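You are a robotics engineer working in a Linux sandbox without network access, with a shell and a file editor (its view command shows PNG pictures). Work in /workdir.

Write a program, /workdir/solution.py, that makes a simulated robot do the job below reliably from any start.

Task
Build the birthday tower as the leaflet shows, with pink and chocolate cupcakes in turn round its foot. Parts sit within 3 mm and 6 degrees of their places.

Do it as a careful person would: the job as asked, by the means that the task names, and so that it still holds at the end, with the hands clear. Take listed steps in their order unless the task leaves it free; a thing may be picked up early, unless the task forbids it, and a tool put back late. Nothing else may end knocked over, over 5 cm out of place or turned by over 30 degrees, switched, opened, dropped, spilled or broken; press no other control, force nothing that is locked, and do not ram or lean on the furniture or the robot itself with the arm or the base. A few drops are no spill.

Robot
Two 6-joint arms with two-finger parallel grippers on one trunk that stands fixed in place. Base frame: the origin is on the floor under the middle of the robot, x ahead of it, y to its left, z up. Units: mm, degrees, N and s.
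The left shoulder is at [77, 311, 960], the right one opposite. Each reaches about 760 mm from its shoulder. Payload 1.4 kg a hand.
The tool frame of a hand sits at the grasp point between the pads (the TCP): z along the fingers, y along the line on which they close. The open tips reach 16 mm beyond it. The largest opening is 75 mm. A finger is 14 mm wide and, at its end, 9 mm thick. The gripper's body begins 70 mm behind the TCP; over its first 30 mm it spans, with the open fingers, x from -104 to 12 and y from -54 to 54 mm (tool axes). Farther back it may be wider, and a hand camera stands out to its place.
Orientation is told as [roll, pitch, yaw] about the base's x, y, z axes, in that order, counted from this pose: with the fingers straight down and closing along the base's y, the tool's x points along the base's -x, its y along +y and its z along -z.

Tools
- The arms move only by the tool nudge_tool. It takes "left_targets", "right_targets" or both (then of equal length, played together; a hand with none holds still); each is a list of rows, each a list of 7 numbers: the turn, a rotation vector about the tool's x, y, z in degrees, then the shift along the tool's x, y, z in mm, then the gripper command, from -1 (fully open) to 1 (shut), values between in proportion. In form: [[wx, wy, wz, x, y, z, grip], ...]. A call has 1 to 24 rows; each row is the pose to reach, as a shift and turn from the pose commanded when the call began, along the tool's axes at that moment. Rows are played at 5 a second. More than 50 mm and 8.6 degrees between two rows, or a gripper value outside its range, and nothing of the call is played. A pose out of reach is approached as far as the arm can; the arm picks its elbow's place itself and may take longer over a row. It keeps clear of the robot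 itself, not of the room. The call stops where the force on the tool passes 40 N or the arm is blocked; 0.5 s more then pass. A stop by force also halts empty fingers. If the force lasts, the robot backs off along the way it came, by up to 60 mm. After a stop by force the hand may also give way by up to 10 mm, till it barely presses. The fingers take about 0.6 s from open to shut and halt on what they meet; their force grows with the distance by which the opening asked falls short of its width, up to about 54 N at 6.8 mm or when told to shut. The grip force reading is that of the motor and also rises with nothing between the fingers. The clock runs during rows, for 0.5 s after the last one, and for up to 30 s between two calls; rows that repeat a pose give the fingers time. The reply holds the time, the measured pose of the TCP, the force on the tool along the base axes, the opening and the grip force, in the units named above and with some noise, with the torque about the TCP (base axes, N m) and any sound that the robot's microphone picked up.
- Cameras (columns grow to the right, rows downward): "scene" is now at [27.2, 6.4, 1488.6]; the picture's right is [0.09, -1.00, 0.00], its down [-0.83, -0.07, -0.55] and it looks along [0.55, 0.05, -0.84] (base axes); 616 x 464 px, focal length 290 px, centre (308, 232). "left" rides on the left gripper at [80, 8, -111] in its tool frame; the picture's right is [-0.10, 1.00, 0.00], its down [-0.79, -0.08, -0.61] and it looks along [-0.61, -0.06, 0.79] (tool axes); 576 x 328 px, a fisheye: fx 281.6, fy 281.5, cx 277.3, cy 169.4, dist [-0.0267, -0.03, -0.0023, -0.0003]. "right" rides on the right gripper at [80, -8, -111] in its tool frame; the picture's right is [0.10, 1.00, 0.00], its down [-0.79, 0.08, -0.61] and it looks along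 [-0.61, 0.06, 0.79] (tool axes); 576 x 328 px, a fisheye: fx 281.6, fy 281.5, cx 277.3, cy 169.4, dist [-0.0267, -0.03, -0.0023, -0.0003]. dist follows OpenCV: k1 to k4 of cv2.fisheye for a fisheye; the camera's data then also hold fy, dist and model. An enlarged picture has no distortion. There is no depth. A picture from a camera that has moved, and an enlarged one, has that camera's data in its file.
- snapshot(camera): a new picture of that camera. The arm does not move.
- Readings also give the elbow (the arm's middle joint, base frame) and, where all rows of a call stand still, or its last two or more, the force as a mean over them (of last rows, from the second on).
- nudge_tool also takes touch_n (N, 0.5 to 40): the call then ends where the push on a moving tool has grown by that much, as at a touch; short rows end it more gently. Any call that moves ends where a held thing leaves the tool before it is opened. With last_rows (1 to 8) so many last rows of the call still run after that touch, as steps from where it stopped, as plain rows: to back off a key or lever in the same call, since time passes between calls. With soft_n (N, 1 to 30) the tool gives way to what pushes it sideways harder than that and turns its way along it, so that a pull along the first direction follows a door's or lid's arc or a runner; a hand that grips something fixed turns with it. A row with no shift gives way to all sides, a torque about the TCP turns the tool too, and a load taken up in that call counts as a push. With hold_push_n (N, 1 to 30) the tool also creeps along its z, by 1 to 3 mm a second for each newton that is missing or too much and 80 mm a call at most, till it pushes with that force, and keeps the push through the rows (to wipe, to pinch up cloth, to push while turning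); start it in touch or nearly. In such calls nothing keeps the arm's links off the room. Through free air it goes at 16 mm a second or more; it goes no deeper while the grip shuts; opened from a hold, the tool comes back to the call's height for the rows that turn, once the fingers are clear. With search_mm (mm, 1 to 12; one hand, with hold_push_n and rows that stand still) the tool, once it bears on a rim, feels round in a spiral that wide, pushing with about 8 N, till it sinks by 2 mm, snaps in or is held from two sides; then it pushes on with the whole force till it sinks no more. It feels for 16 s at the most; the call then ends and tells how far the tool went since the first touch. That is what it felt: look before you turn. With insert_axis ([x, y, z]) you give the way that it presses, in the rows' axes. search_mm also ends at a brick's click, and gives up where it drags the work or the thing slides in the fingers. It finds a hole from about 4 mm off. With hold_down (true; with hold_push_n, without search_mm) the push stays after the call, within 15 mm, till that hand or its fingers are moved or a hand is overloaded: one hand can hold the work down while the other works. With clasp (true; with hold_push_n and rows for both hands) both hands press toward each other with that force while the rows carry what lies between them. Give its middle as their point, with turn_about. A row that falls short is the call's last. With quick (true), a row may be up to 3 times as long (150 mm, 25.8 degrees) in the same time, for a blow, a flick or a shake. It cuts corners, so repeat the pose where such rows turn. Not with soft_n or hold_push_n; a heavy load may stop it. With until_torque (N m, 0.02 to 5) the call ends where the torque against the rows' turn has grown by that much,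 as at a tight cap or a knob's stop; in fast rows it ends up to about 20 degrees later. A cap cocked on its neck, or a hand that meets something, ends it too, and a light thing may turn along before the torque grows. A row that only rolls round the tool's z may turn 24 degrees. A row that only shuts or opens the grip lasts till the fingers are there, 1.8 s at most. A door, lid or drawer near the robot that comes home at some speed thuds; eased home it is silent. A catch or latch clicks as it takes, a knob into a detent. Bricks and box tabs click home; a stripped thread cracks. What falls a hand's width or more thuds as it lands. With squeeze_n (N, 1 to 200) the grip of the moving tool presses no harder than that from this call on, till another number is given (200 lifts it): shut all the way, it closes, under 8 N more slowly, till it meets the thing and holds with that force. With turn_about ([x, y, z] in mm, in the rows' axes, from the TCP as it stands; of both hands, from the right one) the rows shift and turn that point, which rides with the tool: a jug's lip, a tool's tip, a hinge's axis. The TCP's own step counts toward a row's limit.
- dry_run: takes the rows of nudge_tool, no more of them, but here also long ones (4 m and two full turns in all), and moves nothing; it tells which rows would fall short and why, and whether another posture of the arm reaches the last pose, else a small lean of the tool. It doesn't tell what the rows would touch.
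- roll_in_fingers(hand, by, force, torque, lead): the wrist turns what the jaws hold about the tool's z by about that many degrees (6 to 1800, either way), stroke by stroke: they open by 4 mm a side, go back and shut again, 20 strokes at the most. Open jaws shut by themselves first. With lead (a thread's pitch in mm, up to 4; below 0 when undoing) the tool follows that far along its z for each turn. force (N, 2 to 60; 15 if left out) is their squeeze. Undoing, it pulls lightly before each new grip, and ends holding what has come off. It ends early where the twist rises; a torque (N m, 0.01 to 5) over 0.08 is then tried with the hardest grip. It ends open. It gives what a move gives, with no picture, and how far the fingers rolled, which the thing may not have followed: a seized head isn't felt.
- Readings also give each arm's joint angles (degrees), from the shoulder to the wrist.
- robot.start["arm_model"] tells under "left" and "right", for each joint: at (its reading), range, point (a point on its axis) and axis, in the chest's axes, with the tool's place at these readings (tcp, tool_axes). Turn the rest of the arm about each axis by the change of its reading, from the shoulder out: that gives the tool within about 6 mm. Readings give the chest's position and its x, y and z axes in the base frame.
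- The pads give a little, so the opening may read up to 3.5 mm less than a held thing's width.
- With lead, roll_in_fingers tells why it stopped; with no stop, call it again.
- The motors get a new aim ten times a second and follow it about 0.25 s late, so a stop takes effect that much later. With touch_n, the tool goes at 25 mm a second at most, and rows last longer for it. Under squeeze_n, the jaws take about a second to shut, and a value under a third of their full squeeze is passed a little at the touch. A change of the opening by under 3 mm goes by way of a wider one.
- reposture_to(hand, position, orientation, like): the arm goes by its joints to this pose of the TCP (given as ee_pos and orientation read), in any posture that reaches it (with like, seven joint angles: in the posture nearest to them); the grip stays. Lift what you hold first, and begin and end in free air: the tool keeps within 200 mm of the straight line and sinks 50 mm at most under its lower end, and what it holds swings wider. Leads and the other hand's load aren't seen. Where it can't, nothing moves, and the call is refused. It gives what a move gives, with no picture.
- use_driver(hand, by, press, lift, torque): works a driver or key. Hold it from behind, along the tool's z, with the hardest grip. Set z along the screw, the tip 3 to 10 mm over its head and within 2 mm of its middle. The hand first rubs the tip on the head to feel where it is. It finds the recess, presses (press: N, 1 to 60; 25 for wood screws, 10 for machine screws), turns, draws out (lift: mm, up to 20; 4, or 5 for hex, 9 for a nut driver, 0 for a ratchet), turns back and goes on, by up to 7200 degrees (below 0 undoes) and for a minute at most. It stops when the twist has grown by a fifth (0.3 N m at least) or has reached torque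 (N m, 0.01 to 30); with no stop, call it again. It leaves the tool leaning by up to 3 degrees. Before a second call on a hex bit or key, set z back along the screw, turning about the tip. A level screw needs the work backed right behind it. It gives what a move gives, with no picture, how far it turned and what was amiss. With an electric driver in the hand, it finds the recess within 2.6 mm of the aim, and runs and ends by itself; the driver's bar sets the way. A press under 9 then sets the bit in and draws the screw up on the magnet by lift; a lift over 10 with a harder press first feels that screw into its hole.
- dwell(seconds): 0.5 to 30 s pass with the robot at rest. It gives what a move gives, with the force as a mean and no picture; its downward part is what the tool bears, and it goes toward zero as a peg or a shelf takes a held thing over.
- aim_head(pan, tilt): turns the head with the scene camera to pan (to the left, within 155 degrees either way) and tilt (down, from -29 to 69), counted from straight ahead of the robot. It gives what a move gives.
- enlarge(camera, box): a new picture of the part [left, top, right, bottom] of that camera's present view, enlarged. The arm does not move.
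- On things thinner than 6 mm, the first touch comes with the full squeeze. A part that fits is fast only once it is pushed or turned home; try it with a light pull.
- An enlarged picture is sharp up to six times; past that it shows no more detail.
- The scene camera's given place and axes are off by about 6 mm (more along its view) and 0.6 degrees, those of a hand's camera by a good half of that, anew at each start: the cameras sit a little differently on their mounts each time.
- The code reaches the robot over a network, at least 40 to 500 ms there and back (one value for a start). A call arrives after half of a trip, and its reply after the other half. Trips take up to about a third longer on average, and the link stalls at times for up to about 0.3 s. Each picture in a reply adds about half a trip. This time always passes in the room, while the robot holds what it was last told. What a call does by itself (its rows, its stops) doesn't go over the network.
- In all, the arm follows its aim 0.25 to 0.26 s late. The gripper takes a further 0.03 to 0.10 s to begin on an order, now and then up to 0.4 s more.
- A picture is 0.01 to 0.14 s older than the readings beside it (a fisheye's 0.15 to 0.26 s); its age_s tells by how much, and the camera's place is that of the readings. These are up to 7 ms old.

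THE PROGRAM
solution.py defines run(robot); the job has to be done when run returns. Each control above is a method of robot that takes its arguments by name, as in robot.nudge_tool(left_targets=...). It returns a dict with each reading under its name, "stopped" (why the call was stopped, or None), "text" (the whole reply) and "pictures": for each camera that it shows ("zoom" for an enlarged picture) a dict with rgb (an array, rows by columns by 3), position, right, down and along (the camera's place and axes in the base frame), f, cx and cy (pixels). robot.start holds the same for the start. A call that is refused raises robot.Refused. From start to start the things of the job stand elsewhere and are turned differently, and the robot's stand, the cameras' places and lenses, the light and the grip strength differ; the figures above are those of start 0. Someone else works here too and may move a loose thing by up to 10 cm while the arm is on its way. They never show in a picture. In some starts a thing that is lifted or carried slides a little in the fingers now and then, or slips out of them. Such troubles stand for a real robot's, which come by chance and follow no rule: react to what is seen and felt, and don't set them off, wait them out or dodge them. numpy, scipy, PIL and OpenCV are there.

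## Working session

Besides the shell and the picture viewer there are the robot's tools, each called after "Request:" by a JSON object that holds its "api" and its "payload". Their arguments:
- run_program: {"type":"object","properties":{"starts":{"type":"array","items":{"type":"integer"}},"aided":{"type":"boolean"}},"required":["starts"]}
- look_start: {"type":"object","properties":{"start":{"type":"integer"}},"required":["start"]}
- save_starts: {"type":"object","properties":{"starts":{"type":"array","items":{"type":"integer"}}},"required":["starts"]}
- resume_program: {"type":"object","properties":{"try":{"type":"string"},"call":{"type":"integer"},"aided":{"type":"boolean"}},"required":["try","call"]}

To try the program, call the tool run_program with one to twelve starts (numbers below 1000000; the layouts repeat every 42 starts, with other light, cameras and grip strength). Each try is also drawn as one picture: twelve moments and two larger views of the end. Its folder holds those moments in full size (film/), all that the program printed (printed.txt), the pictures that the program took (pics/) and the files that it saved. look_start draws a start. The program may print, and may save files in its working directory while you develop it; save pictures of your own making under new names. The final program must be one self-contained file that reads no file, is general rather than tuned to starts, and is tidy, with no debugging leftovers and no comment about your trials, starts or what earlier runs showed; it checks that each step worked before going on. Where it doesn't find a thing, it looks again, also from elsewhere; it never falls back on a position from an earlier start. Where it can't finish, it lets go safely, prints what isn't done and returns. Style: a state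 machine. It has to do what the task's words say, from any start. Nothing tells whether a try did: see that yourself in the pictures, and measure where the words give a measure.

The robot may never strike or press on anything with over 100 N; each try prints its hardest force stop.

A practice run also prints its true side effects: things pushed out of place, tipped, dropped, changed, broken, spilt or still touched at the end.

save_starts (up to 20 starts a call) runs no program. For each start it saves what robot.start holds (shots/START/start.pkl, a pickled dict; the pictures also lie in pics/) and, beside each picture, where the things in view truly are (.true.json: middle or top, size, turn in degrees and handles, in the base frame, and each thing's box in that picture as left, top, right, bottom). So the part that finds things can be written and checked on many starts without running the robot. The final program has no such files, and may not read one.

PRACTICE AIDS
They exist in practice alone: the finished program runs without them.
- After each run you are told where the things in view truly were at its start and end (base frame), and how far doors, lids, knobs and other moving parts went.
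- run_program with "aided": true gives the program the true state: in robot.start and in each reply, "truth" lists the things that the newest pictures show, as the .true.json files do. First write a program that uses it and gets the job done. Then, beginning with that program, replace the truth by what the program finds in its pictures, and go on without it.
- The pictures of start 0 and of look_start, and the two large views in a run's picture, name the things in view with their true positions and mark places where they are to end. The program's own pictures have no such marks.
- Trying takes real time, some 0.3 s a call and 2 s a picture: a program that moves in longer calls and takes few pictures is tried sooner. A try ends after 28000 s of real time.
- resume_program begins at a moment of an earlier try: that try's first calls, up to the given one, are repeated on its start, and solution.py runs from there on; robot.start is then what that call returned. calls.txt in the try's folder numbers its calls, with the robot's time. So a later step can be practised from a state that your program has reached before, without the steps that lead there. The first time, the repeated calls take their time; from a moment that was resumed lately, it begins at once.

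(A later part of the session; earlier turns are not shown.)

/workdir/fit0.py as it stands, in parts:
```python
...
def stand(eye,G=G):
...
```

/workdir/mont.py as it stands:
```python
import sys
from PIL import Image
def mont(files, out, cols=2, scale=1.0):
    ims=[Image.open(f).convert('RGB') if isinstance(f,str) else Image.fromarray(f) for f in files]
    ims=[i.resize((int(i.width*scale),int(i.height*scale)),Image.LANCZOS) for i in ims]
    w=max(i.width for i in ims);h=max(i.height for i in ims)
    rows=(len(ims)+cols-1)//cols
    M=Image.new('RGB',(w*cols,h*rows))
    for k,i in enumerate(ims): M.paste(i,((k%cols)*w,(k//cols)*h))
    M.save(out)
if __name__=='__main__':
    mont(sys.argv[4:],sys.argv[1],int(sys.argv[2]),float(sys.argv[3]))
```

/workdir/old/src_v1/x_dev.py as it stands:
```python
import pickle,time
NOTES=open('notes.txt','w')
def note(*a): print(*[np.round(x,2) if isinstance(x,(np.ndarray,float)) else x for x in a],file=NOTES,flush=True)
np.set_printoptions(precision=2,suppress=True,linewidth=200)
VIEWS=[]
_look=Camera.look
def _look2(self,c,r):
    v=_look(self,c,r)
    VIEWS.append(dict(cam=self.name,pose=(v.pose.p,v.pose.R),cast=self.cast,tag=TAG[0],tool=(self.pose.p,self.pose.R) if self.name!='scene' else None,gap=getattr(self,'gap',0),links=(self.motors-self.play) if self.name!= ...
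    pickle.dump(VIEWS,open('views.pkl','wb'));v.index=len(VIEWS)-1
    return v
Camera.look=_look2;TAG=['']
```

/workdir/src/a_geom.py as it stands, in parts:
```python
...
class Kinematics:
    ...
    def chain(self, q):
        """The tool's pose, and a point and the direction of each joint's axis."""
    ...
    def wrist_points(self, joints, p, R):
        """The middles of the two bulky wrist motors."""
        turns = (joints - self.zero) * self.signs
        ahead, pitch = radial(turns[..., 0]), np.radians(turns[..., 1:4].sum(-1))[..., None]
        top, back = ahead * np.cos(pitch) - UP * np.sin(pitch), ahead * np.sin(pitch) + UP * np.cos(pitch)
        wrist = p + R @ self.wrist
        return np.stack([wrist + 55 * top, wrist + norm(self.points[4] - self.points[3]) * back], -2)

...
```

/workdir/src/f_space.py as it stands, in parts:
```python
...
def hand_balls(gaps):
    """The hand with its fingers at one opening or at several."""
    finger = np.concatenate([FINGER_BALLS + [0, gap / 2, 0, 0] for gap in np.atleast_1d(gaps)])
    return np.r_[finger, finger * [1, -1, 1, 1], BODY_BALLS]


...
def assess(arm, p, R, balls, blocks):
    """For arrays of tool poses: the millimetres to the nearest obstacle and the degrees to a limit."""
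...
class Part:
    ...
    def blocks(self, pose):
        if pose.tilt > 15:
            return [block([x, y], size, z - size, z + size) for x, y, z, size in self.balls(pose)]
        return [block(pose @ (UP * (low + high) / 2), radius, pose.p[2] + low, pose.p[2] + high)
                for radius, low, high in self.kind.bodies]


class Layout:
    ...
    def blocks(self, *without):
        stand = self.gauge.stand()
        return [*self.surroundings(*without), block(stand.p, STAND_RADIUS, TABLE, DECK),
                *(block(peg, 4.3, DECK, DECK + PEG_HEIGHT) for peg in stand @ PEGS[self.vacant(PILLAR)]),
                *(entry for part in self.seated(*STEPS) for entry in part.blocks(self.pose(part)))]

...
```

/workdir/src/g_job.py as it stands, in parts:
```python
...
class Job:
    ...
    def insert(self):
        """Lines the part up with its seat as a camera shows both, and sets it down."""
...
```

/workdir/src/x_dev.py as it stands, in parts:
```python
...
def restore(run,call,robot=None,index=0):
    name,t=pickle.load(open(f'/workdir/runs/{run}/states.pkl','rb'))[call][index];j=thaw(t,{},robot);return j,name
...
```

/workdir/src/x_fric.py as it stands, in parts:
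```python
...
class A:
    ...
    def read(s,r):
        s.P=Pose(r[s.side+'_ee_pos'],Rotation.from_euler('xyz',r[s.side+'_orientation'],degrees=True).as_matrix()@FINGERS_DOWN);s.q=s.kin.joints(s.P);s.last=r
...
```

```bash
cd /workdir && cat src/c_models.py; cat devlib.py; cat tmp/v1.py
```

```text
# ---------------------------------------------------------------- the things

TABLE = 740.0
DECK = 762.0            # top of the stand, and of the rack
STAND_RADIUS = 127.2
RINGS = 98.0 * radial(np.arange(8) * 45)        # odd ones are in line with the pegs
PEGS = 45.25 * radial(45 + np.arange(4) * 90)
PEG_HEIGHT = 16.0
PILLAR_HEIGHT = 95.0
PLATE_RADIUS, PLATE_THICKNESS = 74.9, 4.3
CAKE_WEIGHT = 3.5
RISER = 785.0           # where the cake's plate rests at first
ROSETTES = 28.2 * radial(45 + np.arange(4) * 90)
ROSETTE_HEIGHT = 67.0
ORIGIN = np.zeros(3)


def arc(style, centre, radius, height, angles):
    """A level circle's edge at the given bearings; inward is toward its middle."""
    out = radial(angles).reshape(-1, 3)
    return style, centre + out * radius + UP * height, np.cross(UP, out), -out


def flanks(style, eye, centre, lower, upper, count):
    """Both side edges of a cone that runs between two (radius, height) pairs."""
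    (r0, z0), (r1, z1) = lower, upper
    sight = eye - centre
    facing = (r0 + (r1 - r0) * (sight[2] - z0) / (z1 - z0)) / max(norm(sight[:2]), 1)
    out = radial(bearing(sight) + np.degrees(np.arccos(np.clip(facing, -1, 1))) * np.repeat([-1, 1], count))
    share = np.tile((np.arange(count) + 0.5) / count, 2)[:, None]
    along = out * (r1 - r0) + UP * (z1 - z0)
    return style, centre + out * r0 + UP * z0 + along * share, along / norm(along[0]), -out


def facing(eye, half, count):
    """Bearings on the side of a circle that is turned to the eye."""
    return bearing(eye) + np.linspace(-half, half, count)


def band(style, eye, radius, height, inward, count, half=55):
    """The near side of a level circle, as an edge whose inward is up (+1) or down (-1)."""
    _, points, along, _ = arc(style, ORIGIN, radius, height, facing(eye, half, count))
    return style, points, along, np.tile(UP * inward, (count, 1))


def silhouette(style, eye, profile, angles):
    """The outline of a rounded solid given by (radius, height) circles; angle 0 is its top."""
    radii, heights = np.array(profile, float).T
    side, a = np.cross(UP, radial(bearing(eye))), np.radians(angles)[:, None]
    points = UP * heights.mean() + 0 * a
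    for _ in range(2):
        sight = (eye - points) / norm(eye - points, axis=1)[:, None]
        top = np.cross(sight, side)
        out = top * np.cos(a) + np.cross(top, sight) * np.sin(a)
        best = (norm(out[:, :2], axis=1)[:, None] * radii + out[:, 2:] * heights).argmax(1)
        points = radial(bearing(out)) * radii[best, None] + UP * heights[best, None]
    return style, points, np.cross(out, sight), -out


def stand_model(eye):
    lit = 'light', 1, 'cool', 0
    angles = np.arange(0, 360, 3.0)
    toward = radial(angles) @ eye
    edges = [arc(('blue', 1, 'blue', 0), ORIGIN, STAND_RADIUS, -0.3, angles[toward < 118]),
             arc(('blue', 1, 'blue', 0), ORIGIN, STAND_RADIUS, -2.3, angles[toward > 132])]
    angles = np.arange(0, 360, 10.0)
    for ring in RINGS:
        toward = radial(angles) @ (eye - ring)
        edges += [arc(lit, ring, 24.0, 5.2, angles[toward - 23 > 0.3 * eye[2]]),
                  arc(lit, ring, 19.3, 0.0, angles[18 - toward > 0.3 * eye[2]])]
    for peg in PEGS:
        edges += [flanks(('light', -1, 'cool', 0), eye, peg, (4.3, 1), (4.3, 11.5), 7),
                  arc(lit, peg, 2.35, PEG_HEIGHT, bearing(eye - peg) + np.linspace(-80, 80, 7))]
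    return edges


def pillar_model(eye):
    side = 'yellow', 1, 'any', 0.4
    edges = [flanks(side, eye, ORIGIN, (9, 14), (9, 82), 14),
             flanks(side, eye, ORIGIN, (10.4, 0.5), (10.4, 6), 2),
             flanks(side, eye, ORIGIN, (10.4, 89), (10.4, 94), 2)]
    for height, outward in ((0, -1), (PILLAR_HEIGHT, 1)):
        if (eye[2] - height) * outward > 0.15 * norm(eye):
            edges += [arc(('light', 0, 'any', 0.2), ORIGIN, 10.45, height, facing(eye, 165, 18)),
                      arc(('light', -1, 'any', 0.2), ORIGIN, 6.0, height, facing(eye, 120, 9))]
        else:
            edges.append(band(('yellow', 1, 'warm', 0.25), eye, 10.45, height, -outward, 12))
    return edges


def candle_model(eye):
    stripe, holder = ('blue', 1, 'blue', 0.15), ('yellow', -1, 'white', 0.25)
    heights = 9.0 + 7.0 * np.arange(8) + 0.34 * (-1) ** np.arange(8)
    edges = [flanks(('blue', 1, 'cool', 0.2), eye, ORIGIN, (3.7, low), (3.7, low + 5.5), 3) for low in heights[::2]]
    edges += [band(stripe, eye, 3.7, heights[k], (-1) ** k, 5) for k in range(7)]
    return edges + [flanks(holder, eye, ORIGIN, (7.1, 2), (7.1, 8), 3), band(('light', 0, 'any', 0.25), eye, 7.05, 0, 1, 5)]


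def wrapper(style, eye, count):
    return [flanks(style, eye, ORIGIN, (17.9, 1), (22.8, 21.5), count), band(style, eye, 17.3, 0, 1, 2 * count)]


def pink_model(eye):
    return wrapper(('blue', 0, 'any', 0.6), eye, 4) + [
        band(('blue', -1, 'warm', 0.35), eye, 22.9, 23.1, 1, 26, 95),
        silhouette(('rosy', 1, 'pink', 1.3), eye, [(18.4, 33.3), (17, 40.8), (9.8, 48.7)], np.arange(0, 360, 13.0))]


def chocolate_model(eye):
    return wrapper(('light', -1, 'dark', 0.45), eye, 6) + [
        band(('light', 1, 'dark', 0.5), eye, 22.8, 24.0, 1, 8),
        silhouette(('light', -1, 'dark', 1.0), eye, [(22.9, 23.5), (20.8, 28.7), (16.5, 41), (8.2, 49.6)],
                   np.arange(-100, 101, 8.0))]


def cake_model(eye):
    rim, half = ('light', 0, 'any', 0.2), np.degrees(np.arccos(PLATE_RADIUS / norm(eye[:2]).clip(80)))
    far = bearing(eye) + np.linspace(half, 360 - half, 50)
    edges = [band(rim, eye, PLATE_RADIUS, 0, 1, 50, half),
             flanks(('yellow', 1, 'any', 0.3), eye, ORIGIN, (49.6, 20), (49.6, 40), 8)]
    if eye[2] < 0:
        edges += [flanks(('light', -1, 'any', 0.3), eye, peg, (4.3, -1), (4.3, -6), 4) for peg in PEGS]
        edges += [arc(rim, ORIGIN, PLATE_RADIUS, 0, far)]
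    else:
        edges += shaded(lambda _: [arc(rim, ORIGIN, PLATE_RADIUS, PLATE_THICKNESS, far)], [0, 0, 56, 5, 62])(eye)
        edges += [band(('rosy', 1, 'pink', 0.8), eye, 53.9, 7.4, 1, 16, 0.9 * half)]
    if eye[2] < 90:
        return edges + [band(rim, eye, PLATE_RADIUS, PLATE_THICKNESS, -1, 50, half),
                        flanks(('light', -1, 'dark', 0.4), eye, ORIGIN, (50.5, 53), (50.2, 58), 4)]
    edges += [silhouette(('light', -1, 'dark', 0.4), eye, [(50.2, 59.5), (48, 62.7)], np.arange(-85, 86, 6.0))]
    for rosette in ROSETTES:
        edges += [arc(('rosy', 1, 'pink', 0.6), rosette, 10.5, 64.4, np.arange(0, 360, 24)),
                  arc(('light', -1, 'any', 0.3), rosette, 3.85, ROSETTE_HEIGHT, np.arange(0, 360, 30))]
    return edges


def gripped(model, held, squash=1):
    """A part's model in the frame of the tool that holds it, narrowed by the squeeze of the fingers."""
    scale = np.array([1, squash, 1])
    return lambda eye: [(style, (held @ points) * scale, along @ held.R.T, inward @ held.R.T)
                        for style, points, along, inward in model(held.inv() @ (eye / scale))]


def shaded(model, cylinders):
    """A model without the points that upright cylinders (x, y, radius, bottom, top) hide."""
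    cylinders = np.reshape(cylinders, (-1, 5))

    def in_sight(eye, points):
        way, offset = (eye - points)[:, None], points[:, None, :2] - cylinders[:, :2]
        ends = np.sort(np.clip((cylinders[:, 3:] - points[:, None, 2:]) / way[..., 2:], 0, 1))
        nearest = -(offset * way[..., :2]).sum(-1) / (way[..., :2] ** 2).sum(-1)
        offset += np.clip(nearest, ends[..., 0], ends[..., 1])[..., None] * way[..., :2]
        return ((norm(offset, axis=-1) > cylinders[:, 2] + 1) | (ends[..., 0] == ends[..., 1])).all(1)

    return lambda eye: [(style, *(array[seen] for array in edge))
                        for style, *edge in model(eye) for seen in [in_sight(eye, edge[0])]]


def sunk(model):
    """A model without the edge of its foot, which a ring hides."""
    return lambda eye: [edge for edge in model(eye) if edge[1][:, 2].max() > 0]


def fingers_model(gap):
    """The outline of both fingertips in the tool's frame, as the hand's camera sees it."""
    def model(_):
        edges, share = [], np.linspace(0.1, 0.9, 8)[:, None]
        for side in (-1, 1):
            corners = FINGERTIP * [1, side, 1] + [0, side * gap / 2, 0]
            for start, end in zip(corners, corners[1:]):
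                points = start + share * (end - start)
                along = np.tile((end - start) / norm(end - start), (len(share), 1))
                edges.append((('light', -1, 'dark', 0), points, along, corners.mean(0) - points))
        return edges
    return model


FINGERTIP = np.array([[-11.0, -0.4, 3.7], [-2.0, -0.2, 14.7], [5.0, 0.3, 16.7], [5.0, 3.7, 16.7], [5.0, 6.5, 0.7]])
FINGER_HULL = np.array([[7, -1, 18], [7, 6, 18], [-7, -1, 18], [7, 35, -48], [-95, -1, -48], [7, -1, -70]])


@dataclass(eq=False)
class Kind:
    """A sort of part, round about its z axis, with its origin where it bears on its seat."""
    name: str
    hand: str
    model: object
    bodies: list            # (radius, bottom, top) of the cylinders that enclose it
    colour: str
    marks: np.ndarray       # points that show its colour
    rest: float             # the height at which it stands at first
    seats: np.ndarray       # its places on the stand, or on the cake
    plunge: float           # how far it sinks into a seat
    waist: float            # the height at which it is gripped
    width: float
    squeeze: float
    pitch: float = 0.0      # the lean of the hand that suits it best
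    fallen: tuple = None    # the tilt of its axis and the height of its origin when it lies on its side
    soft: bool = False

    @property
    def pinch(self):
        """The opening asked for in gripping it; a soft thing is never squeezed narrower than this."""
        return 0.76 * self.width * self.soft

    @property
    def lying(self):
        """Its pose on its side, with the middle of its colour over the origin."""
        turn = rot([0, self.fallen[0], 0])
        return Pose([-(turn @ self.marks.mean(0))[0], 0, self.fallen[1]], turn)

    @property
    def gaps(self):
        """The opening of the fingers when they hold it, and when they are clear of it."""
        return self.width - 7 * self.soft, self.width + 13

    @property
    def radius(self):
        return max(body[0] for body in self.bodies)

    @property
    def height(self):
        return self.bodies[-1][2]

    @property
    def middle(self):
        return UP * self.height / 2

    @property
    def lift(self):
        """How far it is raised from its place before it is carried off."""
        return self.height + 8 if self.soft else self.plunge + 12

    def hull(self, pose):
        return pose @ np.concatenate([radius * radial(np.arange(0, 360, 30)) + UP * height
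                                      for radius, *ends in self.bodies for height in ends])


ICING = np.r_[9 * radial(np.arange(0, 360, 60)) + UP * 39, [UP * 45]]
PILLAR = Kind('pillar', 'right', pillar_model, [(10.5, 0, PILLAR_HEIGHT)], 'gold', np.outer(np.arange(6, 70, 9), UP),
              rest=DECK, seats=PEGS, plunge=PEG_HEIGHT, waist=66, width=18, squeeze=30, pitch=30, fallen=(90, 10.45))
PINK = Kind('pink cupcake', 'left', pink_model, [(19, 0, 9), (23, 9, 31), (18, 31, 43), (11, 43, 51)], 'pink', ICING,
            rest=TABLE + 4, seats=RINGS[::2], plunge=5.2, waist=22, width=45.3, squeeze=4, pitch=25,
            fallen=(76.6, 16.8), soft=True)
CHOCOLATE = replace(PINK, name='chocolate cupcake', model=chocolate_model, colour='brown',
                    marks=np.r_[ICING, ICING - UP * 15], seats=RINGS[1::2])
CAKE = Kind('cake', 'right', cake_model, [(50, -9, 0), (PLATE_RADIUS, 0, 4), (57, 4, 11), (53, 11, 62), (39, 62, 67)],
            'brown', 45 * radial(np.arange(0, 360, 30)) + UP * 60,
            rest=RISER, seats=UP[None] * PILLAR_HEIGHT, plunge=9, waist=2, width=PLATE_THICKNESS, squeeze=200)
CANDLE = Kind('candle', 'right', candle_model, [(2, -17, 0), (7, 0, 9), (4, 9, 66)], 'blue', np.outer(np.arange(6, 56, 3.6), UP),
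              rest=DECK, seats=ROSETTES + UP * ROSETTE_HEIGHT, plunge=17, waist=40, width=8, squeeze=20, pitch=32,
              fallen=(94, 7.7))
STEPS = [PILLAR, PINK, CHOCOLATE, CAKE, CANDLE]


import pickle,glob,sys,time,os
for _f in sorted(glob.glob('/workdir/src/[a-k]_*.py')): exec(compile(open(_f).read(),_f,'exec'))
from dev import *
from mont import mont
np.set_printoptions(precision=2,suppress=True,linewidth=200)
def start(s): return pickle.load(open(f'/workdir/shots/{s}/start.pkl','rb'))
def tool_read(r,side): return Pose(r[side+'_ee_pos'],Rotation.from_euler('xyz',r[side+'_orientation'],degrees=True).as_matrix()@FINGERS_DOWN)
def draw(view,sights,k=1,rgb=None,rad=1.2):
    im=cv2.resize(view.lens['rgb'] if rgb is None else rgb,None,fx=k,fy=k,interpolation=cv2.INTER_CUBIC)
    for s in sights:
        u=view.project(s.pose@s.outline.points)
        for p,m,o in zip(u,s.met,view.shows(u)):
            if o: cv2.circle(im,tuple(int(x) for x in (p*k+(k-1)/2)*16),int(16*rad),(0,255,0) if m else (255,0,0),-1,cv2.LINE_AA,4)
    return im
def crop(im,view,pts,k=1,pad=25):
    u=view.project(np.array(pts))*k;a=np.maximum(u.min(0)-pad,0).astype(int);b=(u.max(0)+pad).astype(int)
    return im[a[1]:b[1],a[0]:b[0]]
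_d=open('/workdir/src/x_dev.py').read()
exec(_d[_d.index('def freeze'):_d.index('def mark')]);exec(_d[_d.index('class _Spy'):_d.index('_settle=')])
def note(*a): print(*[np.round(x,2) if isinstance(x,(np.ndarray,float)) else x for x in a])
def views(run): return {v['call']:v for v in pickle.load(open(f'/workdir/runs/{run}/views.pkl','rb'))}
def mkview(d,fingers=True):
    j=thaw(d['job'],{},None)
    v=View({**d['lens'],'rgb':cv2.imdecode(d['lens']['rgb'],1)},Pose(*d['pose']),d['cast'])
    if d['cam']!='scene' and fingers:
        a=j.arms[d['cam']]
        for side in (-1,1):v.cover(a.pose@((FINGER_HULL+[0,a.gap/2,0])*[1,side,1]))
    return v,j
PANOS=[0,4,6,11,12,15,17,18,5,8,9,2]
def pano(s):
    d=pickle.load(open(f'/workdir/runs/011_start{s}/pano.pkl','rb'));im=d['pic']['rgb']+1.;tiles=[im[j*464:j*464+464,i*616:i*616+616] for j in range(2) for i in range(3)]
    for k in (0,2,3,4,5):tiles[k]*=np.median(tiles[k-3][-1]/tiles[k][0] if k>2 else tiles[1][:,-(k>0)]/tiles[k][:,-(k==0)])
    d['pic']['rgb']=np.clip(im,0,255).astype('u1');return View(d['pic'],camera_pose(d['pic']),d['cast']),d['t0']
def pano2(s):
    f=f'/workdir/tmp/pose{s}.pkl';v,T=pano(s)
    if not os.path.exists(f):
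        S=spot_stand(v);t=T[0];tp=upright(*t['centre'][:2],DECK,S.pose.yaw-wrap(S.pose.yaw-t['yaw'],90))
        P=tp@S.pose.inv()@v.pose;pickle.dump((P.p,P.R),open(f,'wb'))
    v.pose=Pose(*pickle.load(open(f,'rb')));return v,T
class _R:
    def __init__(s,st):s.start=st
def fakejob(s):
    f=f'/workdir/tmp/job{s}.pkl'
    v,T=pano2(s);j=Job(_R(start(s)));L=j.layout
    if not os.path.exists(f):
        S=spot_stand(v);P={k.name:[(x.pose.p,x.pose.yaw) for x in spot(v,k,WORKSPACE+UP*k.rest) if norm((x.pose.p-S.pose.p)[:2])>127][:len(k.seats)] for k in STEPS}
        pickle.dump(((S.pose.p,S.pose.yaw),P),open(f,'wb'))
    S,P=pickle.load(open(f,'rb'));j.gauge.shift_stand(upright(*S[0],S[1]),1)
    for k in STEPS:L.parts+=[Part(k,upright(*p[:2],k.rest,y)) for p,y in P[k.name]]
    L.note_fixtures(v);j.berth=L.berth();return j,v
def scatter(x,y,c,W=600,H=450):
    im=np.full((H,W,3),255,'u1');x=np.array(x,float);y=np.array(y,float)
    fx=lambda v:int(50+(v-x.min())/(np.ptp(x)+1e-9)*(W-70));fy=lambda v:int(H-30-(v-y.min())/(np.ptp(y)+1e-9)*(H-50))
    for t in np.linspace(0,1,6):
        a=x.min()+t*np.ptp(x);b=y.min()+t*np.ptp(y)
        cv2.line(im,(fx(a),0),(fx(a),H-25),(220,)*3);cv2.line(im,(45,fy(b)),(W,fy(b)),(220,)*3)
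        cv2.putText(im,'%.3g'%a if abs(a)<100 else '%.0f'%a,(fx(a)-15,H-8),0,0.4,(0,0,0));cv2.putText(im,'%.3g'%b if abs(b)<100 else '%.0f'%b,(2,fy(b)+4),0,0.4,(0,0,0))
    for a,b,k in zip(x,y,c):cv2.circle(im,(fx(a),fy(b)),3,[(0,160,0),(255,0,0),(0,0,255),(0,0,0),(255,140,0)][int(k)],-1)
    return im
import sys;sys.path.insert(0,'/workdir')
from devlib import *
run=sys.argv[1];V=views(run);ims=[]
for c in map(int,sys.argv[2:]):
    v,j=mkview(V[c]);a=j.arms.get(V[c]['cam'],j.arm)
    im=v.lens['rgb'].copy()
    st=j.gauge.stand()
    o=Outline(v,stand_model,st)
    for p in o.pixels:cv2.circle(im,tuple(int(x) for x in p*16),14,(255,255,0),-1,cv2.LINE_AA,4)
    if j.held:
        k=j.part.kind;o=Outline(v,gripped(k.model,j.held,a.gap/k.width if k.soft else 1),a.pose)
        for p in o.pixels:cv2.circle(im,tuple(int(x) for x in p*16),18,(0,255,0),-1,cv2.LINE_AA,4)
    cv2.putText(im,str(c),(5,20),0,0.7,(255,255,0),2);ims.append(im)
    print(c,im.shape,a.joints())
h=max(i.shape[0] for i in ims);w=max(i.shape[1] for i in ims);n=3
ims=[np.pad(i,((0,h-i.shape[0]),(0,w-i.shape[1]),(0,0))) for i in ims];ims+=[ims[0]*0]*(-len(ims)%n)
cv2.imwrite('/workdir/tmp/o.png',np.vstack([np.hstack(ims[i:i+n]) for i in range(0,len(ims),n)])[...,::-1])
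```

```bash
cd /workdir && grep -n "" runs/043_start9/notes.txt | sed -n 175,330p | cut -c1-260
```

```text
175:200 352 stand left 0.95 [ 1.48  1.89  0.91 -0.04 -0.05  1.02]
176:200 352 STATE choose
177:200 352 plan pink cupcake [625.58 299.81 744.  ] 3 6.96 35.0
178:200 352 STATE fetch
179:203 359 part 0.71 [-0.17  0.58 -0.77 -0.01 -0.04 -0.02]
180:205 363   settle 1 [-2.36  0.07 -2.56] [-0.19 -0.27 -0.58] [-0.06 -0.11  0.05]
181:206 364 gap 39.6 [ 1.18 -2.41  0.63 -0.71 -0.46 -0.27]
182:207 367 TEXT stopped in row 8 (left hand): the held thing left the tool; the commanded pose is now the measured one
183:207 367 STOPPED stopped in row 8 (left hand): the held thing left the tool; the commanded pose is now the measured one
184:207 367 trouble stopped in row 8 (left hand): the held thing left the tool; the commanded pose is now the measured one [ 5.74  0.29 13.95 -0.07 -1.36  0.16] 8 [ 0.31 49.25 74.09 22.08 94.22  5.52]
185:207 367 SETBACK the left arm was held up: stopped in row 8 (left hand): the held thing left the tool; the commanded pose is now the measured one
186:207 367 STATE recover
187:210 372 STATE survey
188:218 378 survey stand 0.94 [ 0.01 -0.6   0.31  0.03  0.01  0.03]
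189:218 378 seated pillar 0.75 [ 1.01  0.16  0.05  0.32 -0.52  0.  ]
190:218 378 seated pillar 0.85 [ 0.95 -0.68  0.03 -0.07 -0.46 -0.  ]
191:218 378 seated pillar 0.79 [ 0.84  0.3   0.03  0.38 -0.41  0.  ]
192:218 378 seated pillar 0.8 [ 1.44 -0.6   0.06  0.01 -0.56 -0.  ]
193:218 378 seated pink cupcake 0.96 [ 1.23 -0.67  0.07 -0.22  0.11  0.  ]
194:218 378 seated pink cupcake 0.91 [ 1.7   0.91  0.26 -0.49  0.53 -0.  ]
195:218 378 survey pillar 0
196:218 378 fallen (0.86, [706.0, 265.0, 740.0], 0) (0.71, [623.0, 292.0, 740.0], 0)
197:218 378 survey pink cupcake 2 (0.83, [702.0, 264.0, 744.0]) (0.71, [619.0, 290.0, 744.0])
198:218 378 survey chocolate cupcake 4 (1.0, [453.0, 225.0, 744.0]) (1.0, [546.0, 305.0, 744.0]) (0.98, [691.0, 186.0, 744.0]) (0.98, [616.0, 197.0, 744.0])
199:218 378 survey cake 1 (0.9, [656.0, -363.0, 784.0])
200:218 378 survey candle 4 (0.8, [453.0, -260.0, 762.0]) (0.79, [474.0, -354.0, 762.0]) (0.77, [463.0, -307.0, 762.0]) (0.77, [484.0, -401.0, 762.0])
201:218 378 STATE choose
202:218 378 plan pink cupcake [619.34 290.1  744.  ] 3 6.96 35.0
203:218 378 STATE fetch
204:221 406 part 0.69 [ 1.55 -2.32 -0.69 -0.    0.01 -0.04]
205:224 410   settle 2 [ 2.13  2.02 -0.28] [-0.36  0.24 -0.12] [-0.53  0.39 -0.56]
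206:225 412 gap 40.0 [ 0.79 -0.23  0.67 -0.76  0.18 -0.38]
207:226 415 STATE carry
208:226 415 carry 6.34 0.0
209:227 419 STATE insert
210:228 419 held 0.76 [-0.63 -0.47 -0.3  -0.48  1.65  0.4 ] 36.5
211:228 419 in hand [-0.15 -0.44  0.71  1.32  1.17 -0.04]
212:228 419 stand left 0.84 [-0.39 -0.26 -0.45  0.09 -0.05 -0.16]
213:228 419 seat [-2.22  1.23 16.1 ] 2.04
214:230 422   settle 1 [ 0.58  0.38 -1.17] [ 0.53  0.01 -0.11] [-0.42 -0.11  0.11]
215:231 423 insert [ 0.92 -0.92  0.03] [ 0.07 -0.04  0.03]
216:232 423 grip (0.6756756756756757, -0.12830890449174603) (0.7027027027027027, -0.039492469748665826)
217:232 423 STATE release
218:236 428 placed 0.77 [ 1.51 -0.76  0.25  0.67 -0.2  -0.03]
219:236 428 STATE choose
220:236 428 STATE turn
221:236 428 turn [ 69.3 -69.3   0. ] -33.21 [545.53   0.49 762.  ] (0, 20) 6.34
222:239 432 stand left 0.87 [ 1.16  2.65 -0.16  0.11 -0.08  0.27]
223:242 438   settle 2 [-1.49  1.15 -9.53] [-0.92  0.65 -0.73] [ 0.23 -0.07  0.09]
224:243 439 ring gap 48.6
225:246 444 lag [7.94 9.35 0.   0.   0.   3.9 ]
226:248 446 stand left 0.87 [-0.81  1.49  1.29 -0.22 -0.14 -0.17]
227:248 446 STATE choose
228:248 446 plan pink cupcake [705.8  265.09 740.08] 0 3.67 50.0
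229:248 446 STATE fetch
230:251 452 part 0.71 [ 2.67 -0.94  2.12  0.62  0.19 -0.02]
231:252 454   settle 0 [0.16 0.32 0.73] [0.16 0.32 0.73] [ 0.31  0.18 -0.08]
232:253 456 gap 39.4 [-0.93  0.09 -0.37  0.04 -0.15  0.07]
233:254 459 STATE carry
234:254 459 carry 8.0 0.01
235:256 466 STATE insert
236:257 466 held 0.88 [-1.15 -0.73 -1.69 -0.36  3.12  0.55] 39.5
237:257 466 slid 0.93 [ 1.32 -0.9  -7.96 -0.23 -0.87  0.46]
238:257 466 in hand [-0.54 -0.55  1.92  2.49  1.99 -0.08]
239:257 466 stand left 0.7 [-0.42 -1.37 -0.16  0.03  0.13  0.17]
240:257 466 seat [-1.77  0.69 20.53] 3.34
241:260 471   settle 2 [ 1.01 -3.31  1.12] [0.68 0.48 0.38] [ 0.45 -0.29  0.44]
242:261 472 insert [ 3.77 -2.    3.52] [ 0.7   0.74 -0.12]
243:263 474 held 0.65 [-0.98 -0.61  0.19 -0.16  1.04  0.28] 39.5
244:263 474 slid 0.91 [ 1.   -0.38 -2.13 -0.32 11.35  0.63]
245:263 474 in hand [-0.48 -0.27  0.38  7.74  8.32 -0.25]
246:263 474 stand left 0.59 [-0.88 -0.11  1.31  0.07  0.03  0.24]
247:263 474 seat [ 1.28 -0.02 15.98] 10.04
248:265 477   settle 1 [ 1.41 -0.51 -0.33] [ 0.44 -0.12  0.67] [-0.04  0.36 -0.07]
249:266 478 insert [ 3.57 -2.49  3.98] [0.86 0.9  0.14]
250:268 480 held 0.48 [ 0.12  0.67 -0.31  0.13 -0.75 -0.33] 39.5
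251:268 480 slid 0.7 [ 2.45  0.61 -4.76 -0.04 11.24  0.01]
252:268 480 in hand [-0.14  0.49  0.57  7.17  8.66 -0.24]
253:268 480 stand left 0.46 [-1.07  3.96  1.28  0.04 -0.02  1.18]
254:268 480 seat [-0.08 -0.4  14.84] 9.78
255:271 485   settle 2 [ 0.6  -1.2  -0.38] [ 0.1   0.14 -0.61] [0.15 0.06 0.39]
256:272 486 insert [ 2.21 -1.45  5.8 ] [ 0.93  1.19 -0.29]
257:274 488 held 0.45 [-1.96  0.32 -0.66 -0.    2.4  -0.09] 39.5
258:274 488 slid 0.73 [ 2.64  0.36 -7.17 -0.07  6.29  0.47]
259:274 488 in hand [-0.6   0.4   1.69  4.37  4.54 -0.19]
260:274 488 stand left 0.11 [ 41.28 -11.72   5.72   0.89   1.08   1.6 ]
261:274 488 SETBACK the stand is not where it was
262:274 488 STATE recover
263:276 492 STATE survey
264:284 499 survey stand 0.94 [ 0.42 -0.29  0.24  0.02  0.01 -0.15]
265:284 499 seated pillar 0.77 [ 0.94  0.53  0.03  0.31 -0.57  0.  ]
266:284 499 seated pillar 0.79 [ 0.9  -0.43  0.04 -0.2  -0.48 -0.  ]
267:284 499 seated pillar 0.84 [ 1.01  0.02  0.04 -0.01 -0.55  0.  ]
268:284 499 seated pillar 0.82 [ 1.07 -1.15  0.08 -0.38 -0.4   0.  ]
269:284 499 seated pink cupcake 0.86 [ 0.57 -0.68  0.16 -0.09  0.13 -0.  ]
270:284 499 seated pink cupcake 0.87 [ 2.28  0.11  0.32 -0.37  0.43  0.  ]
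271:284 499 seated pink cupcake 0.92 [ 0.03  1.2  -0.02  0.08 -0.03  0.  ]
272:284 499 survey pillar 0
273:284 499 survey pink cupcake 0
274:284 499 survey chocolate cupcake 4 (1.0, [452.0, 225.0, 744.0]) (1.0, [546.0, 305.0, 744.0]) (1.0, [615.0, 196.0, 744.0]) (0.98, [691.0, 186.0, 744.0])
275:284 499 survey cake 1 (0.9, [656.0, -363.0, 784.0])
276:284 499 survey candle 4 (0.83, [453.0, -260.0, 762.0]) (0.79, [463.0, -307.0, 762.0]) (0.79, [473.0, -354.0, 762.0]) (0.74, [484.0, -401.0, 762.0])
277:284 499 STATE carry
278:284 499 carry -0.49 0.52
279:285 515 TEXT stops so far: 1, the hardest at 40 N
280:285 515 TEXT stopped in row 24 (left hand): the force on the tool passed its limit at 40 N (the readings are from after the stop); the commanded pose is now the measured one
281:285 515 STOPPED stopped in row 24 (left hand): the force on the tool passed its limit at 40 N (the readings are from after the stop); the commanded pose is now the measured one
282:285 515 trouble stopped in row 24 (left hand): the force on the tool passed its limit at 40 N (the readings are from after the stop); the commanded pose is now the measured one [  5.23 -14.23  -5.16  -0.38  -2.73  -2.84] 24 [ 25.42  44.29 134.06 -76.51  54
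283:285 515 SETBACK the left arm was held up: stopped in row 24 (left hand): the force on the tool passed its limit at 40 N (the readings are from after the stop); the commanded pose is now the measured one
284:285 515 STATE recover
285:286 517 TEXT stops so far: 1, the hardest at 40 N
286:287 518 TEXT stops so far: 1, the hardest at 40 N
287:287 518 STATE put_back
288:288 524 TEXT stops so far: 1, the hardest at 40 N
289:289 527 TEXT stops so far: 1, the hardest at 40 N
290:289 527 trouble out of reach [-22.52   4.79 -83.25   0.61  11.32   0.86] 8 [  5.15  65.5   86.38 -66.08  99.78   0.8 ]
291:289 527 SETBACK the left arm was held up: out of reach
292:289 527 STATE recover
293:290 528 TEXT stops so far: 1, the hardest at 40 N
294:291 530 TEXT stops so far: 1, the hardest at 40 N
295:291 530 STATE survey
296:292 536 TEXT stops so far: 1, the hardest at 40 N
297:293 538 TEXT stops so far: 1, the hardest at 40 N
298:299 538 survey stand 0.95 [ 0.04 -0.04  0.21  0.02  0.01 -0.05]
299:299 538 seated pillar 0.77 [ 0.86  0.55  0.02  0.32 -0.56  0.  ]
300:299 538 seated pillar 0.83 [ 0.84 -0.28  0.03 -0.13 -0.51 -0.  ]
301:299 538 seated pillar 0.85 [ 0.92  0.25  0.03  0.1  -0.55  0.  ]
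302:299 538 seated pillar 0.82 [ 1.01 -1.14  0.07 -0.4  -0.41 -0.  ]
303:299 538 seated pink cupcake 0.86 [ 0.55 -0.65  0.14 -0.16  0.15 -0.  ]
304:299 538 seated pink cupcake 0.89 [ 2.27  0.19  0.31 -0.34  0.41 -0.  ]
305:299 538 seated pink cupcake 0.92 [-0.06  1.22 -0.03  0.1  -0.02  0.  ]
306:299 538 survey pillar 0
307:299 538 survey pink cupcake 0
308:299 538 survey chocolate cupcake 4 (1.0, [476.0, 222.0, 744.0]) (1.0, [569.0, 302.0, 744.0]) (1.0, [639.0, 194.0, 744.0]) (1.0, [715.0, 184.0, 744.0])
309:299 538 survey cake 1 (0.9, [656.0, -363.0, 784.0])
310:299 538 survey candle 4 (0.84, [453.0, -260.0, 762.0]) (0.8, [474.0, -354.0, 762.0]) (0.79, [463.0, -307.0, 762.0]) (0.76, [484.0, -401.0, 762.0])
311:299 538 STATE carry
312:299 538 carry -0.48 2.52
313:300 560 TEXT stops so far: 1, the hardest at 40 N
314:300 560 trouble out of reach [ 16.18  -1.23  31.42  -0.85 -12.21  -1.85] 24 [ 22.84  43.73 136.86 -75.83  49.13  -2.98]
315:300 560 SETBACK the left arm was held up: out of reach
316:300 560 STATE recover
317:301 562 TEXT stops so far: 1, the hardest at 40 N
318:302 564 TEXT stops so far: 1, the hardest at 40 N
319:302 564 STATE put_back
320:303 570 TEXT stops so far: 1, the hardest at 40 N
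321:304 571 TEXT stops so far: 1, the hardest at 40 N
322:305 573 TEXT stops so far: 1, the hardest at 40 N
323:305 573 trouble out of reach [-24.76  10.94 -81.77   1.4   11.14   1.7 ] 8 [  5.18  65.57  85.84 -65.15  99.4    0.66]
324:305 573 SETBACK the left arm was held up: out of reach
325:305 573 STATE recover
326:306 574 TEXT stops so far: 1, the hardest at 40 N
327:307 576 TEXT stops so far: 1, the hardest at 40 N
328:307 576 STATE survey
329:308 582 TEXT stops so far: 1, the hardest at 40 N
330:309 584 TEXT stops so far: 1, the hardest at 40 N
```

```bash
cd /workdir && export OMP_NUM_THREADS=1 && python tmp/v1.py 043_start9 251 257 263 268 274 228 && cat tmp/st.py
```

```text
251 (576, 576, 3) [ 5.71 54.19 81.06 -4.35 99.22  7.76]
257 (576, 576, 3) [ 38.81  35.92 113.93 -19.25  89.45  -0.36]
263 (576, 576, 3) [ 38.31  37.39 117.04 -28.36  88.62   0.07]
268 (576, 576, 3) [ 37.95  40.4  126.21 -52.07  87.97   0.74]
274 (576, 576, 3) [ 37.96  47.28 131.3  -75.12  88.06   1.15]
228 (576, 576, 3) [ 28.64  34.32 107.57   3.85  90.9    0.12]
import sys,re,numpy as np
def arr(l):return [np.array(x.split(),float) for x in re.findall(r'\[([^\]]*)\]',l)]
for d in sys.argv[1:]:
    print('==',d);kind='';n=0;row=[]
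    for l in open(d+'/notes.txt'):
        w=l.split()
        if len(w)<3:continue
        if w[2]=='plan' or w[2:4]==['cake','plan']:
            if row:print('  ',*row) if flag else None
            row=[w[0],w[3][:5],'p'+w[-1]];flag=False;n=0
        elif w[2]=='part':
            a=arr(l)[0];row.append('part%s/%.0f'%(w[3],np.linalg.norm(a[:3])));flag|=float(w[3])<0.65 or np.linalg.norm(a[:3])>8
        elif w[2]=='held':row.append('h'+w[3]);flag|=float(w[3])<0.6
        elif w[2:4]==['in','hand']:
            a=arr(l)[0]
            if np.linalg.norm(a[:3])>2.5 or np.linalg.norm(a[3:])>6:row.append('SLID'+str(a.round(1)));flag=True
        elif w[2]=='insert':n+=1;row.append('I'+str(arr(l)[0].round(1)));flag|=n>1
        elif w[2]=='grip':row.append('g'+str(np.round([float(x) for x in re.findall(r'-?\d+\.\d+(?:e-?\d+)?',l.split('grip')[1])],1)))
        elif w[2]=='placed':a=arr(l)[0];row.append('pl%s/%.1f'%(w[3],np.linalg.norm(a[:2])));flag|=float(w[3])<0.65 or np.linalg.norm(a[:2])>3
        elif w[2]=='SETBACK' and 'not to be seen' not in l:row.append('SB:'+' '.join(w[3:9]));flag=True
    if row and flag:print('  ',*row)
```

View /workdir/tmp/o.png

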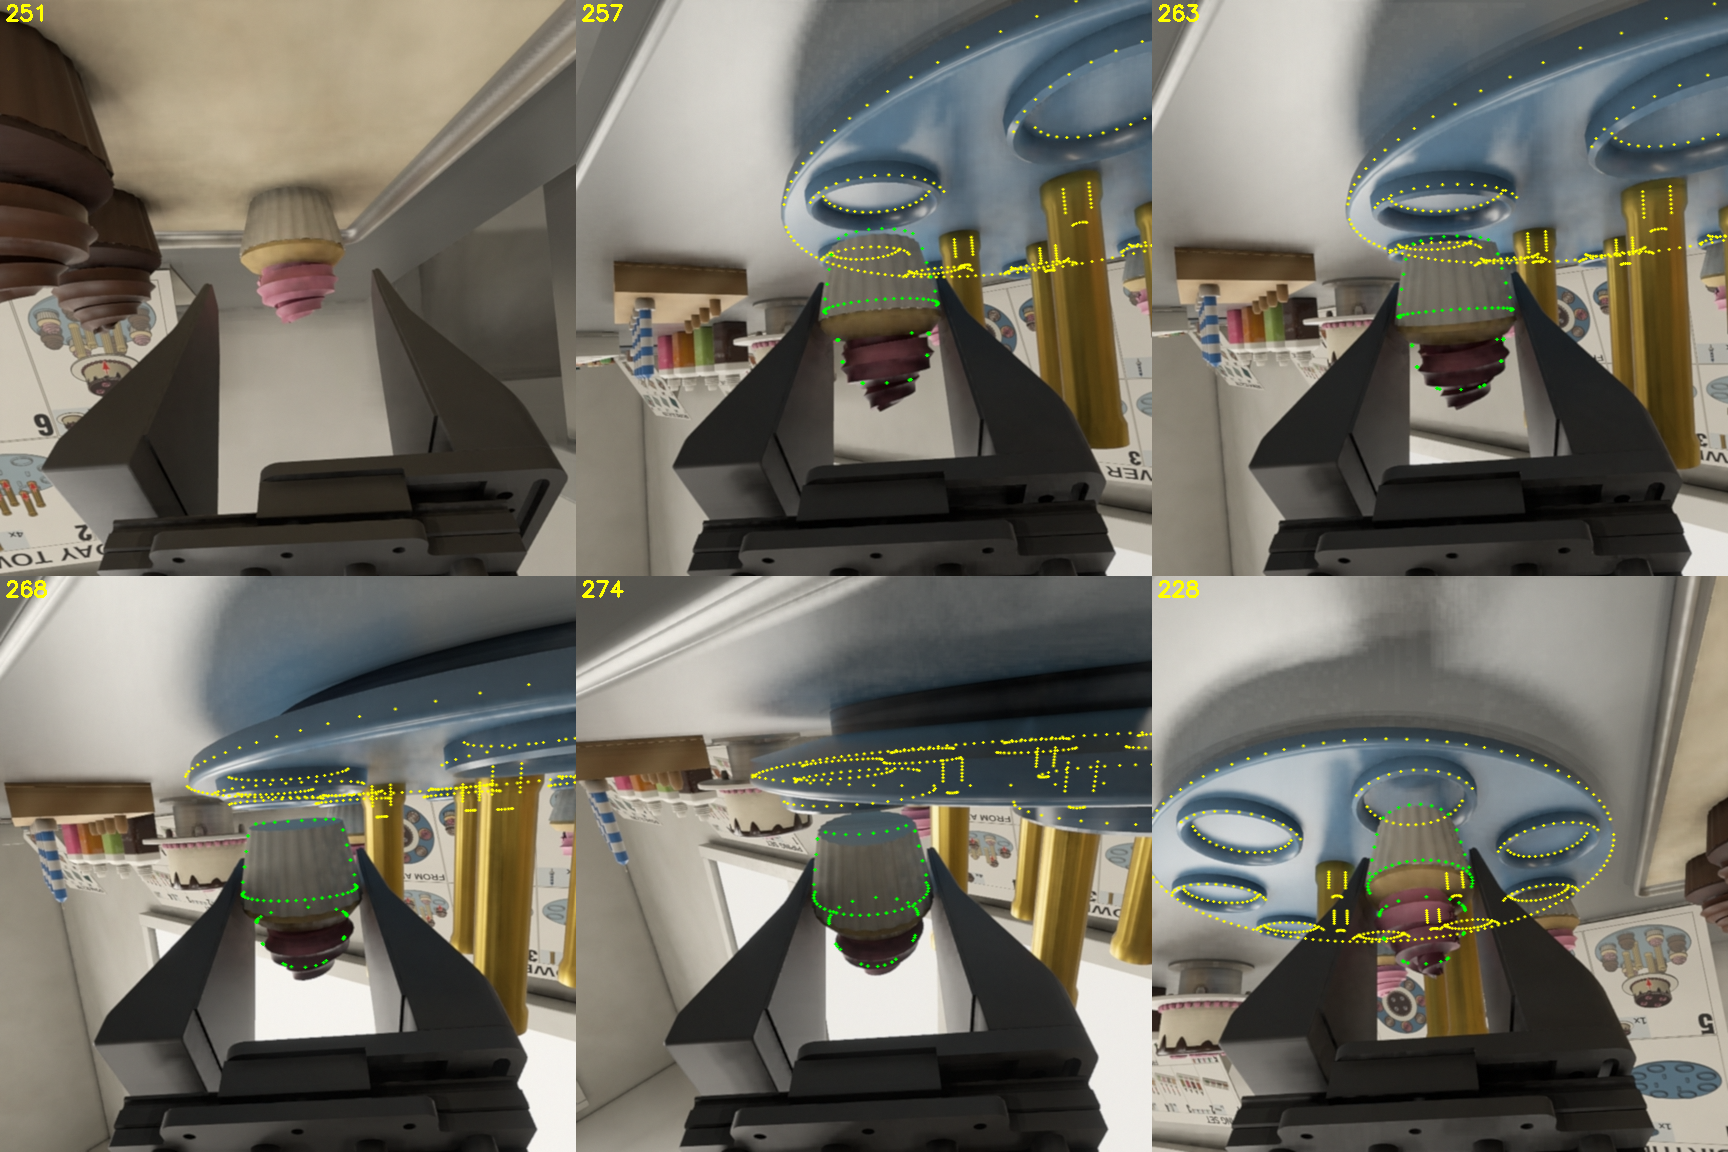

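```bash
cd /workdir && export OMP_NUM_THREADS=1 && cat > tmp/ins.py <<'E'
import sys,re,numpy as np,glob,collections
def arr(l):return [np.array(x.split(),float) for x in re.findall(r'\[([^\]]*)\]',l)]
S=collections.defaultdict(list)
for d in sys.argv[1:]:
    try:L=open(d+'/notes.txt').read().split('\n')
    except OSError:continue
    cur=None
    for l in L:
        w=l.split()
        if len(w)<4:continue
        if w[2]=='plan':cur=[w[3],round(float(w[-1])),[],d,w[0]];S[w[3] if w[3] in('pillar','candle','cake') else 'cup',cur[1]].append(cur)
        elif w[2]=='insert' and cur:cur[2].append(arr(l)[0])
for k in sorted(S):
    v=[c for c in S[k] if c[2]]
    if v:print(k,len(v),'retries',sum(len(c[2])>1 for c in v),'z',np.percentile([c[2][0][2] for c in v],[5,50,95]).round(1),[(c[3][5:],c[4],len(c[2])) for c in v if len(c[2])>1][:6])
E
python tmp/ins.py runs/03[1-9]* runs/04*
cat > tmp/a1.py <<'E'
import sys;sys.path.insert(0,'/workdir')
from devlib import *
j,n=restore('043_start9',284,None,-1);a=j.arms['left'];L=j.layout
print(n,j.held.p,j.held.tilt,j.gauge.stand().p)
for k,v in L.fixtures.items():print(k,np.round(v[0],1) if v else None)
for q in ([25.42,44.29,134.06,-76.51,54,-3],[5.15,65.5,86.38,-66.08,99.78,0.8],[22.84,43.73,136.86,-75.83,49.13,-2.98]):
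    q=np.array(q);t,p,ax=a.kinematics.chain(q);print(q,'tcp',t.p,'pitch',np.degrees(np.arccos(-t.R[2,2])));print(p)
    print(a.kinematics.wrist_points(q,t.p,t.R),assess(a,t.p,t.R,hand_balls(39),L.blocks()))
print(a.kinematics.limits)
E
python tmp/a1.py
```

```text
('cake', 65) 2 retries 0 z [0.8 1.9 3. ] []
('cake', 70) 1 retries 0 z [0.9 0.9 0.9] []
('cake', 75) 2 retries 0 z [1.3 2.2 3. ] []
('cake', 80) 4 retries 0 z [1.8 2.8 3.7] []
('cake', 85) 2 retries 0 z [1.4 2.4 3.3] []
('candle', 30) 41 retries 4 z [-0.8 -0.1 11.5] [('031_start4', '482', 2), ('031_start7', '426', 3), ('037_start16', '430', 2), ('043_start13', '411', 2)]
('candle', 35) 19 retries 0 z [-0.6 -0.   1. ] []
('candle', 40) 3 retries 0 z [-1.  -0.5  0.7] []
('candle', 45) 1 retries 0 z [-0.1 -0.1 -0.1] []
('cup', 20) 35 retries 1 z [-1.1  0.3  1.6] [('031_start11', '192', 2)]
('cup', 25) 84 retries 4 z [-0.5  0.2  1.6] [('031_start10', '326', 2), ('031_start12', '245', 5), ('031_start4', '373', 2), ('031_start6', '355', 2)]
('cup', 30) 4 retries 1 z [0.4 1.3 1.6] [('031_start11', '357', 2)]
('cup', 35) 87 retries 1 z [-0.6  0.1  1.3] [('043_start45', '441', 3)]
('cup', 40) 7 retries 1 z [-0.4  0.2  3.6] [('031_start8', '349', 3)]
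('cup', 45) 2 retries 1 z [-0.5 -0.   0.4] [('031_start7', '340', 2)]
('cup', 50) 1 retries 1 z [3.5 3.5 3.5] [('043_start9', '248', 3)]
('pillar', 30) 117 retries 3 z [-0.1  0.6  1.6] [('031_start11', '44', 2), ('037_start14', '118', 2), ('037_start17', '110', 2)]
('pillar', 35) 10 retries 1 z [0.1 0.5 8.7] [('031_start9', '58', 2)]
('pillar', 40) 4 retries 0 z [0.4 0.7 1.1] []
('pillar', 45) 1 retries 0 z [-0.3 -0.3 -0.3] []
carry [20.86 -0.34  4.1 ] 98.14788727889079 [551.97  10.89 762.  ]
rack [ 493.3 -324.8    1.     0.2   45.   100.     0.   740.   762. ]
tray [578.9 251.6   1.   -0.2 162.   90.    0.  740.  744.5]
riser [ 655.9 -363.1    1.     0.     0.     0.    36.   740.   785. ]
leaflet [ 895.5 -259.5    1.     0.    40.    20.     0.   740.  1000. ]
clutter [ 641.9 -713.1    1.     0.     0.     0.    10.   740.   900. ]
[ 25.42  44.29 134.06 -76.51  54.    -3.  ] tcp [441.37  12.59 819.9 ] pitch 80.44504010885545
[[  60.    300.    919.2 ]
 [  78.06  291.41  960.1 ]
 [ 244.61  212.26 1149.02]
 [ 305.1   183.51  905.92]
 [ 370.47  152.45  890.81]
 [ 370.47  152.45  890.81]]
[[380.66 147.6  944.64]
 [305.11 183.51 905.98]] (np.float64(-9.41015991606207), np.float64(10.50753426543639))
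[  5.15  65.5   86.38 -66.08  99.78   0.8 ] tcp [728.91 267.53 855.36] pitch 94.1388552830337
[[  60.    300.    919.2 ]
 [  79.92  298.2   960.1 ]
 [ 319.2   276.64 1069.51]
 [ 486.83  261.53  881.75]
 [ 560.27  254.91  887.23]
 [ 560.27  254.91  887.23]]
[[556.26 255.27 942.08]
 [486.83 261.53 881.81]] (np.float64(-8.68815564921465), np.float64(21.037983890167112))
[ 22.84  43.73 136.86 -75.83  49.13  -2.98] tcp [427.08  29.19 811.57] pitch 78.89213590912775
[[  60.    300.    919.2 ]
 [  78.43  292.24  960.1 ]
 [ 246.66  221.38 1150.81]
 [ 299.58  199.09  905.29]
 [ 365.48  171.33  886.51]
 [ 365.48  171.33  886.51]]
[[378.4  165.9  939.69]
 [299.6  199.09 905.34]] (np.float64(-13.669623090673213), np.float64(11.14831025521633))
[[-148.  173.]
 [ -88.  118.]
 [   2.  170.]
 [ -88.   88.]
 [   2.  178.]
 [-118.  118.]]
```

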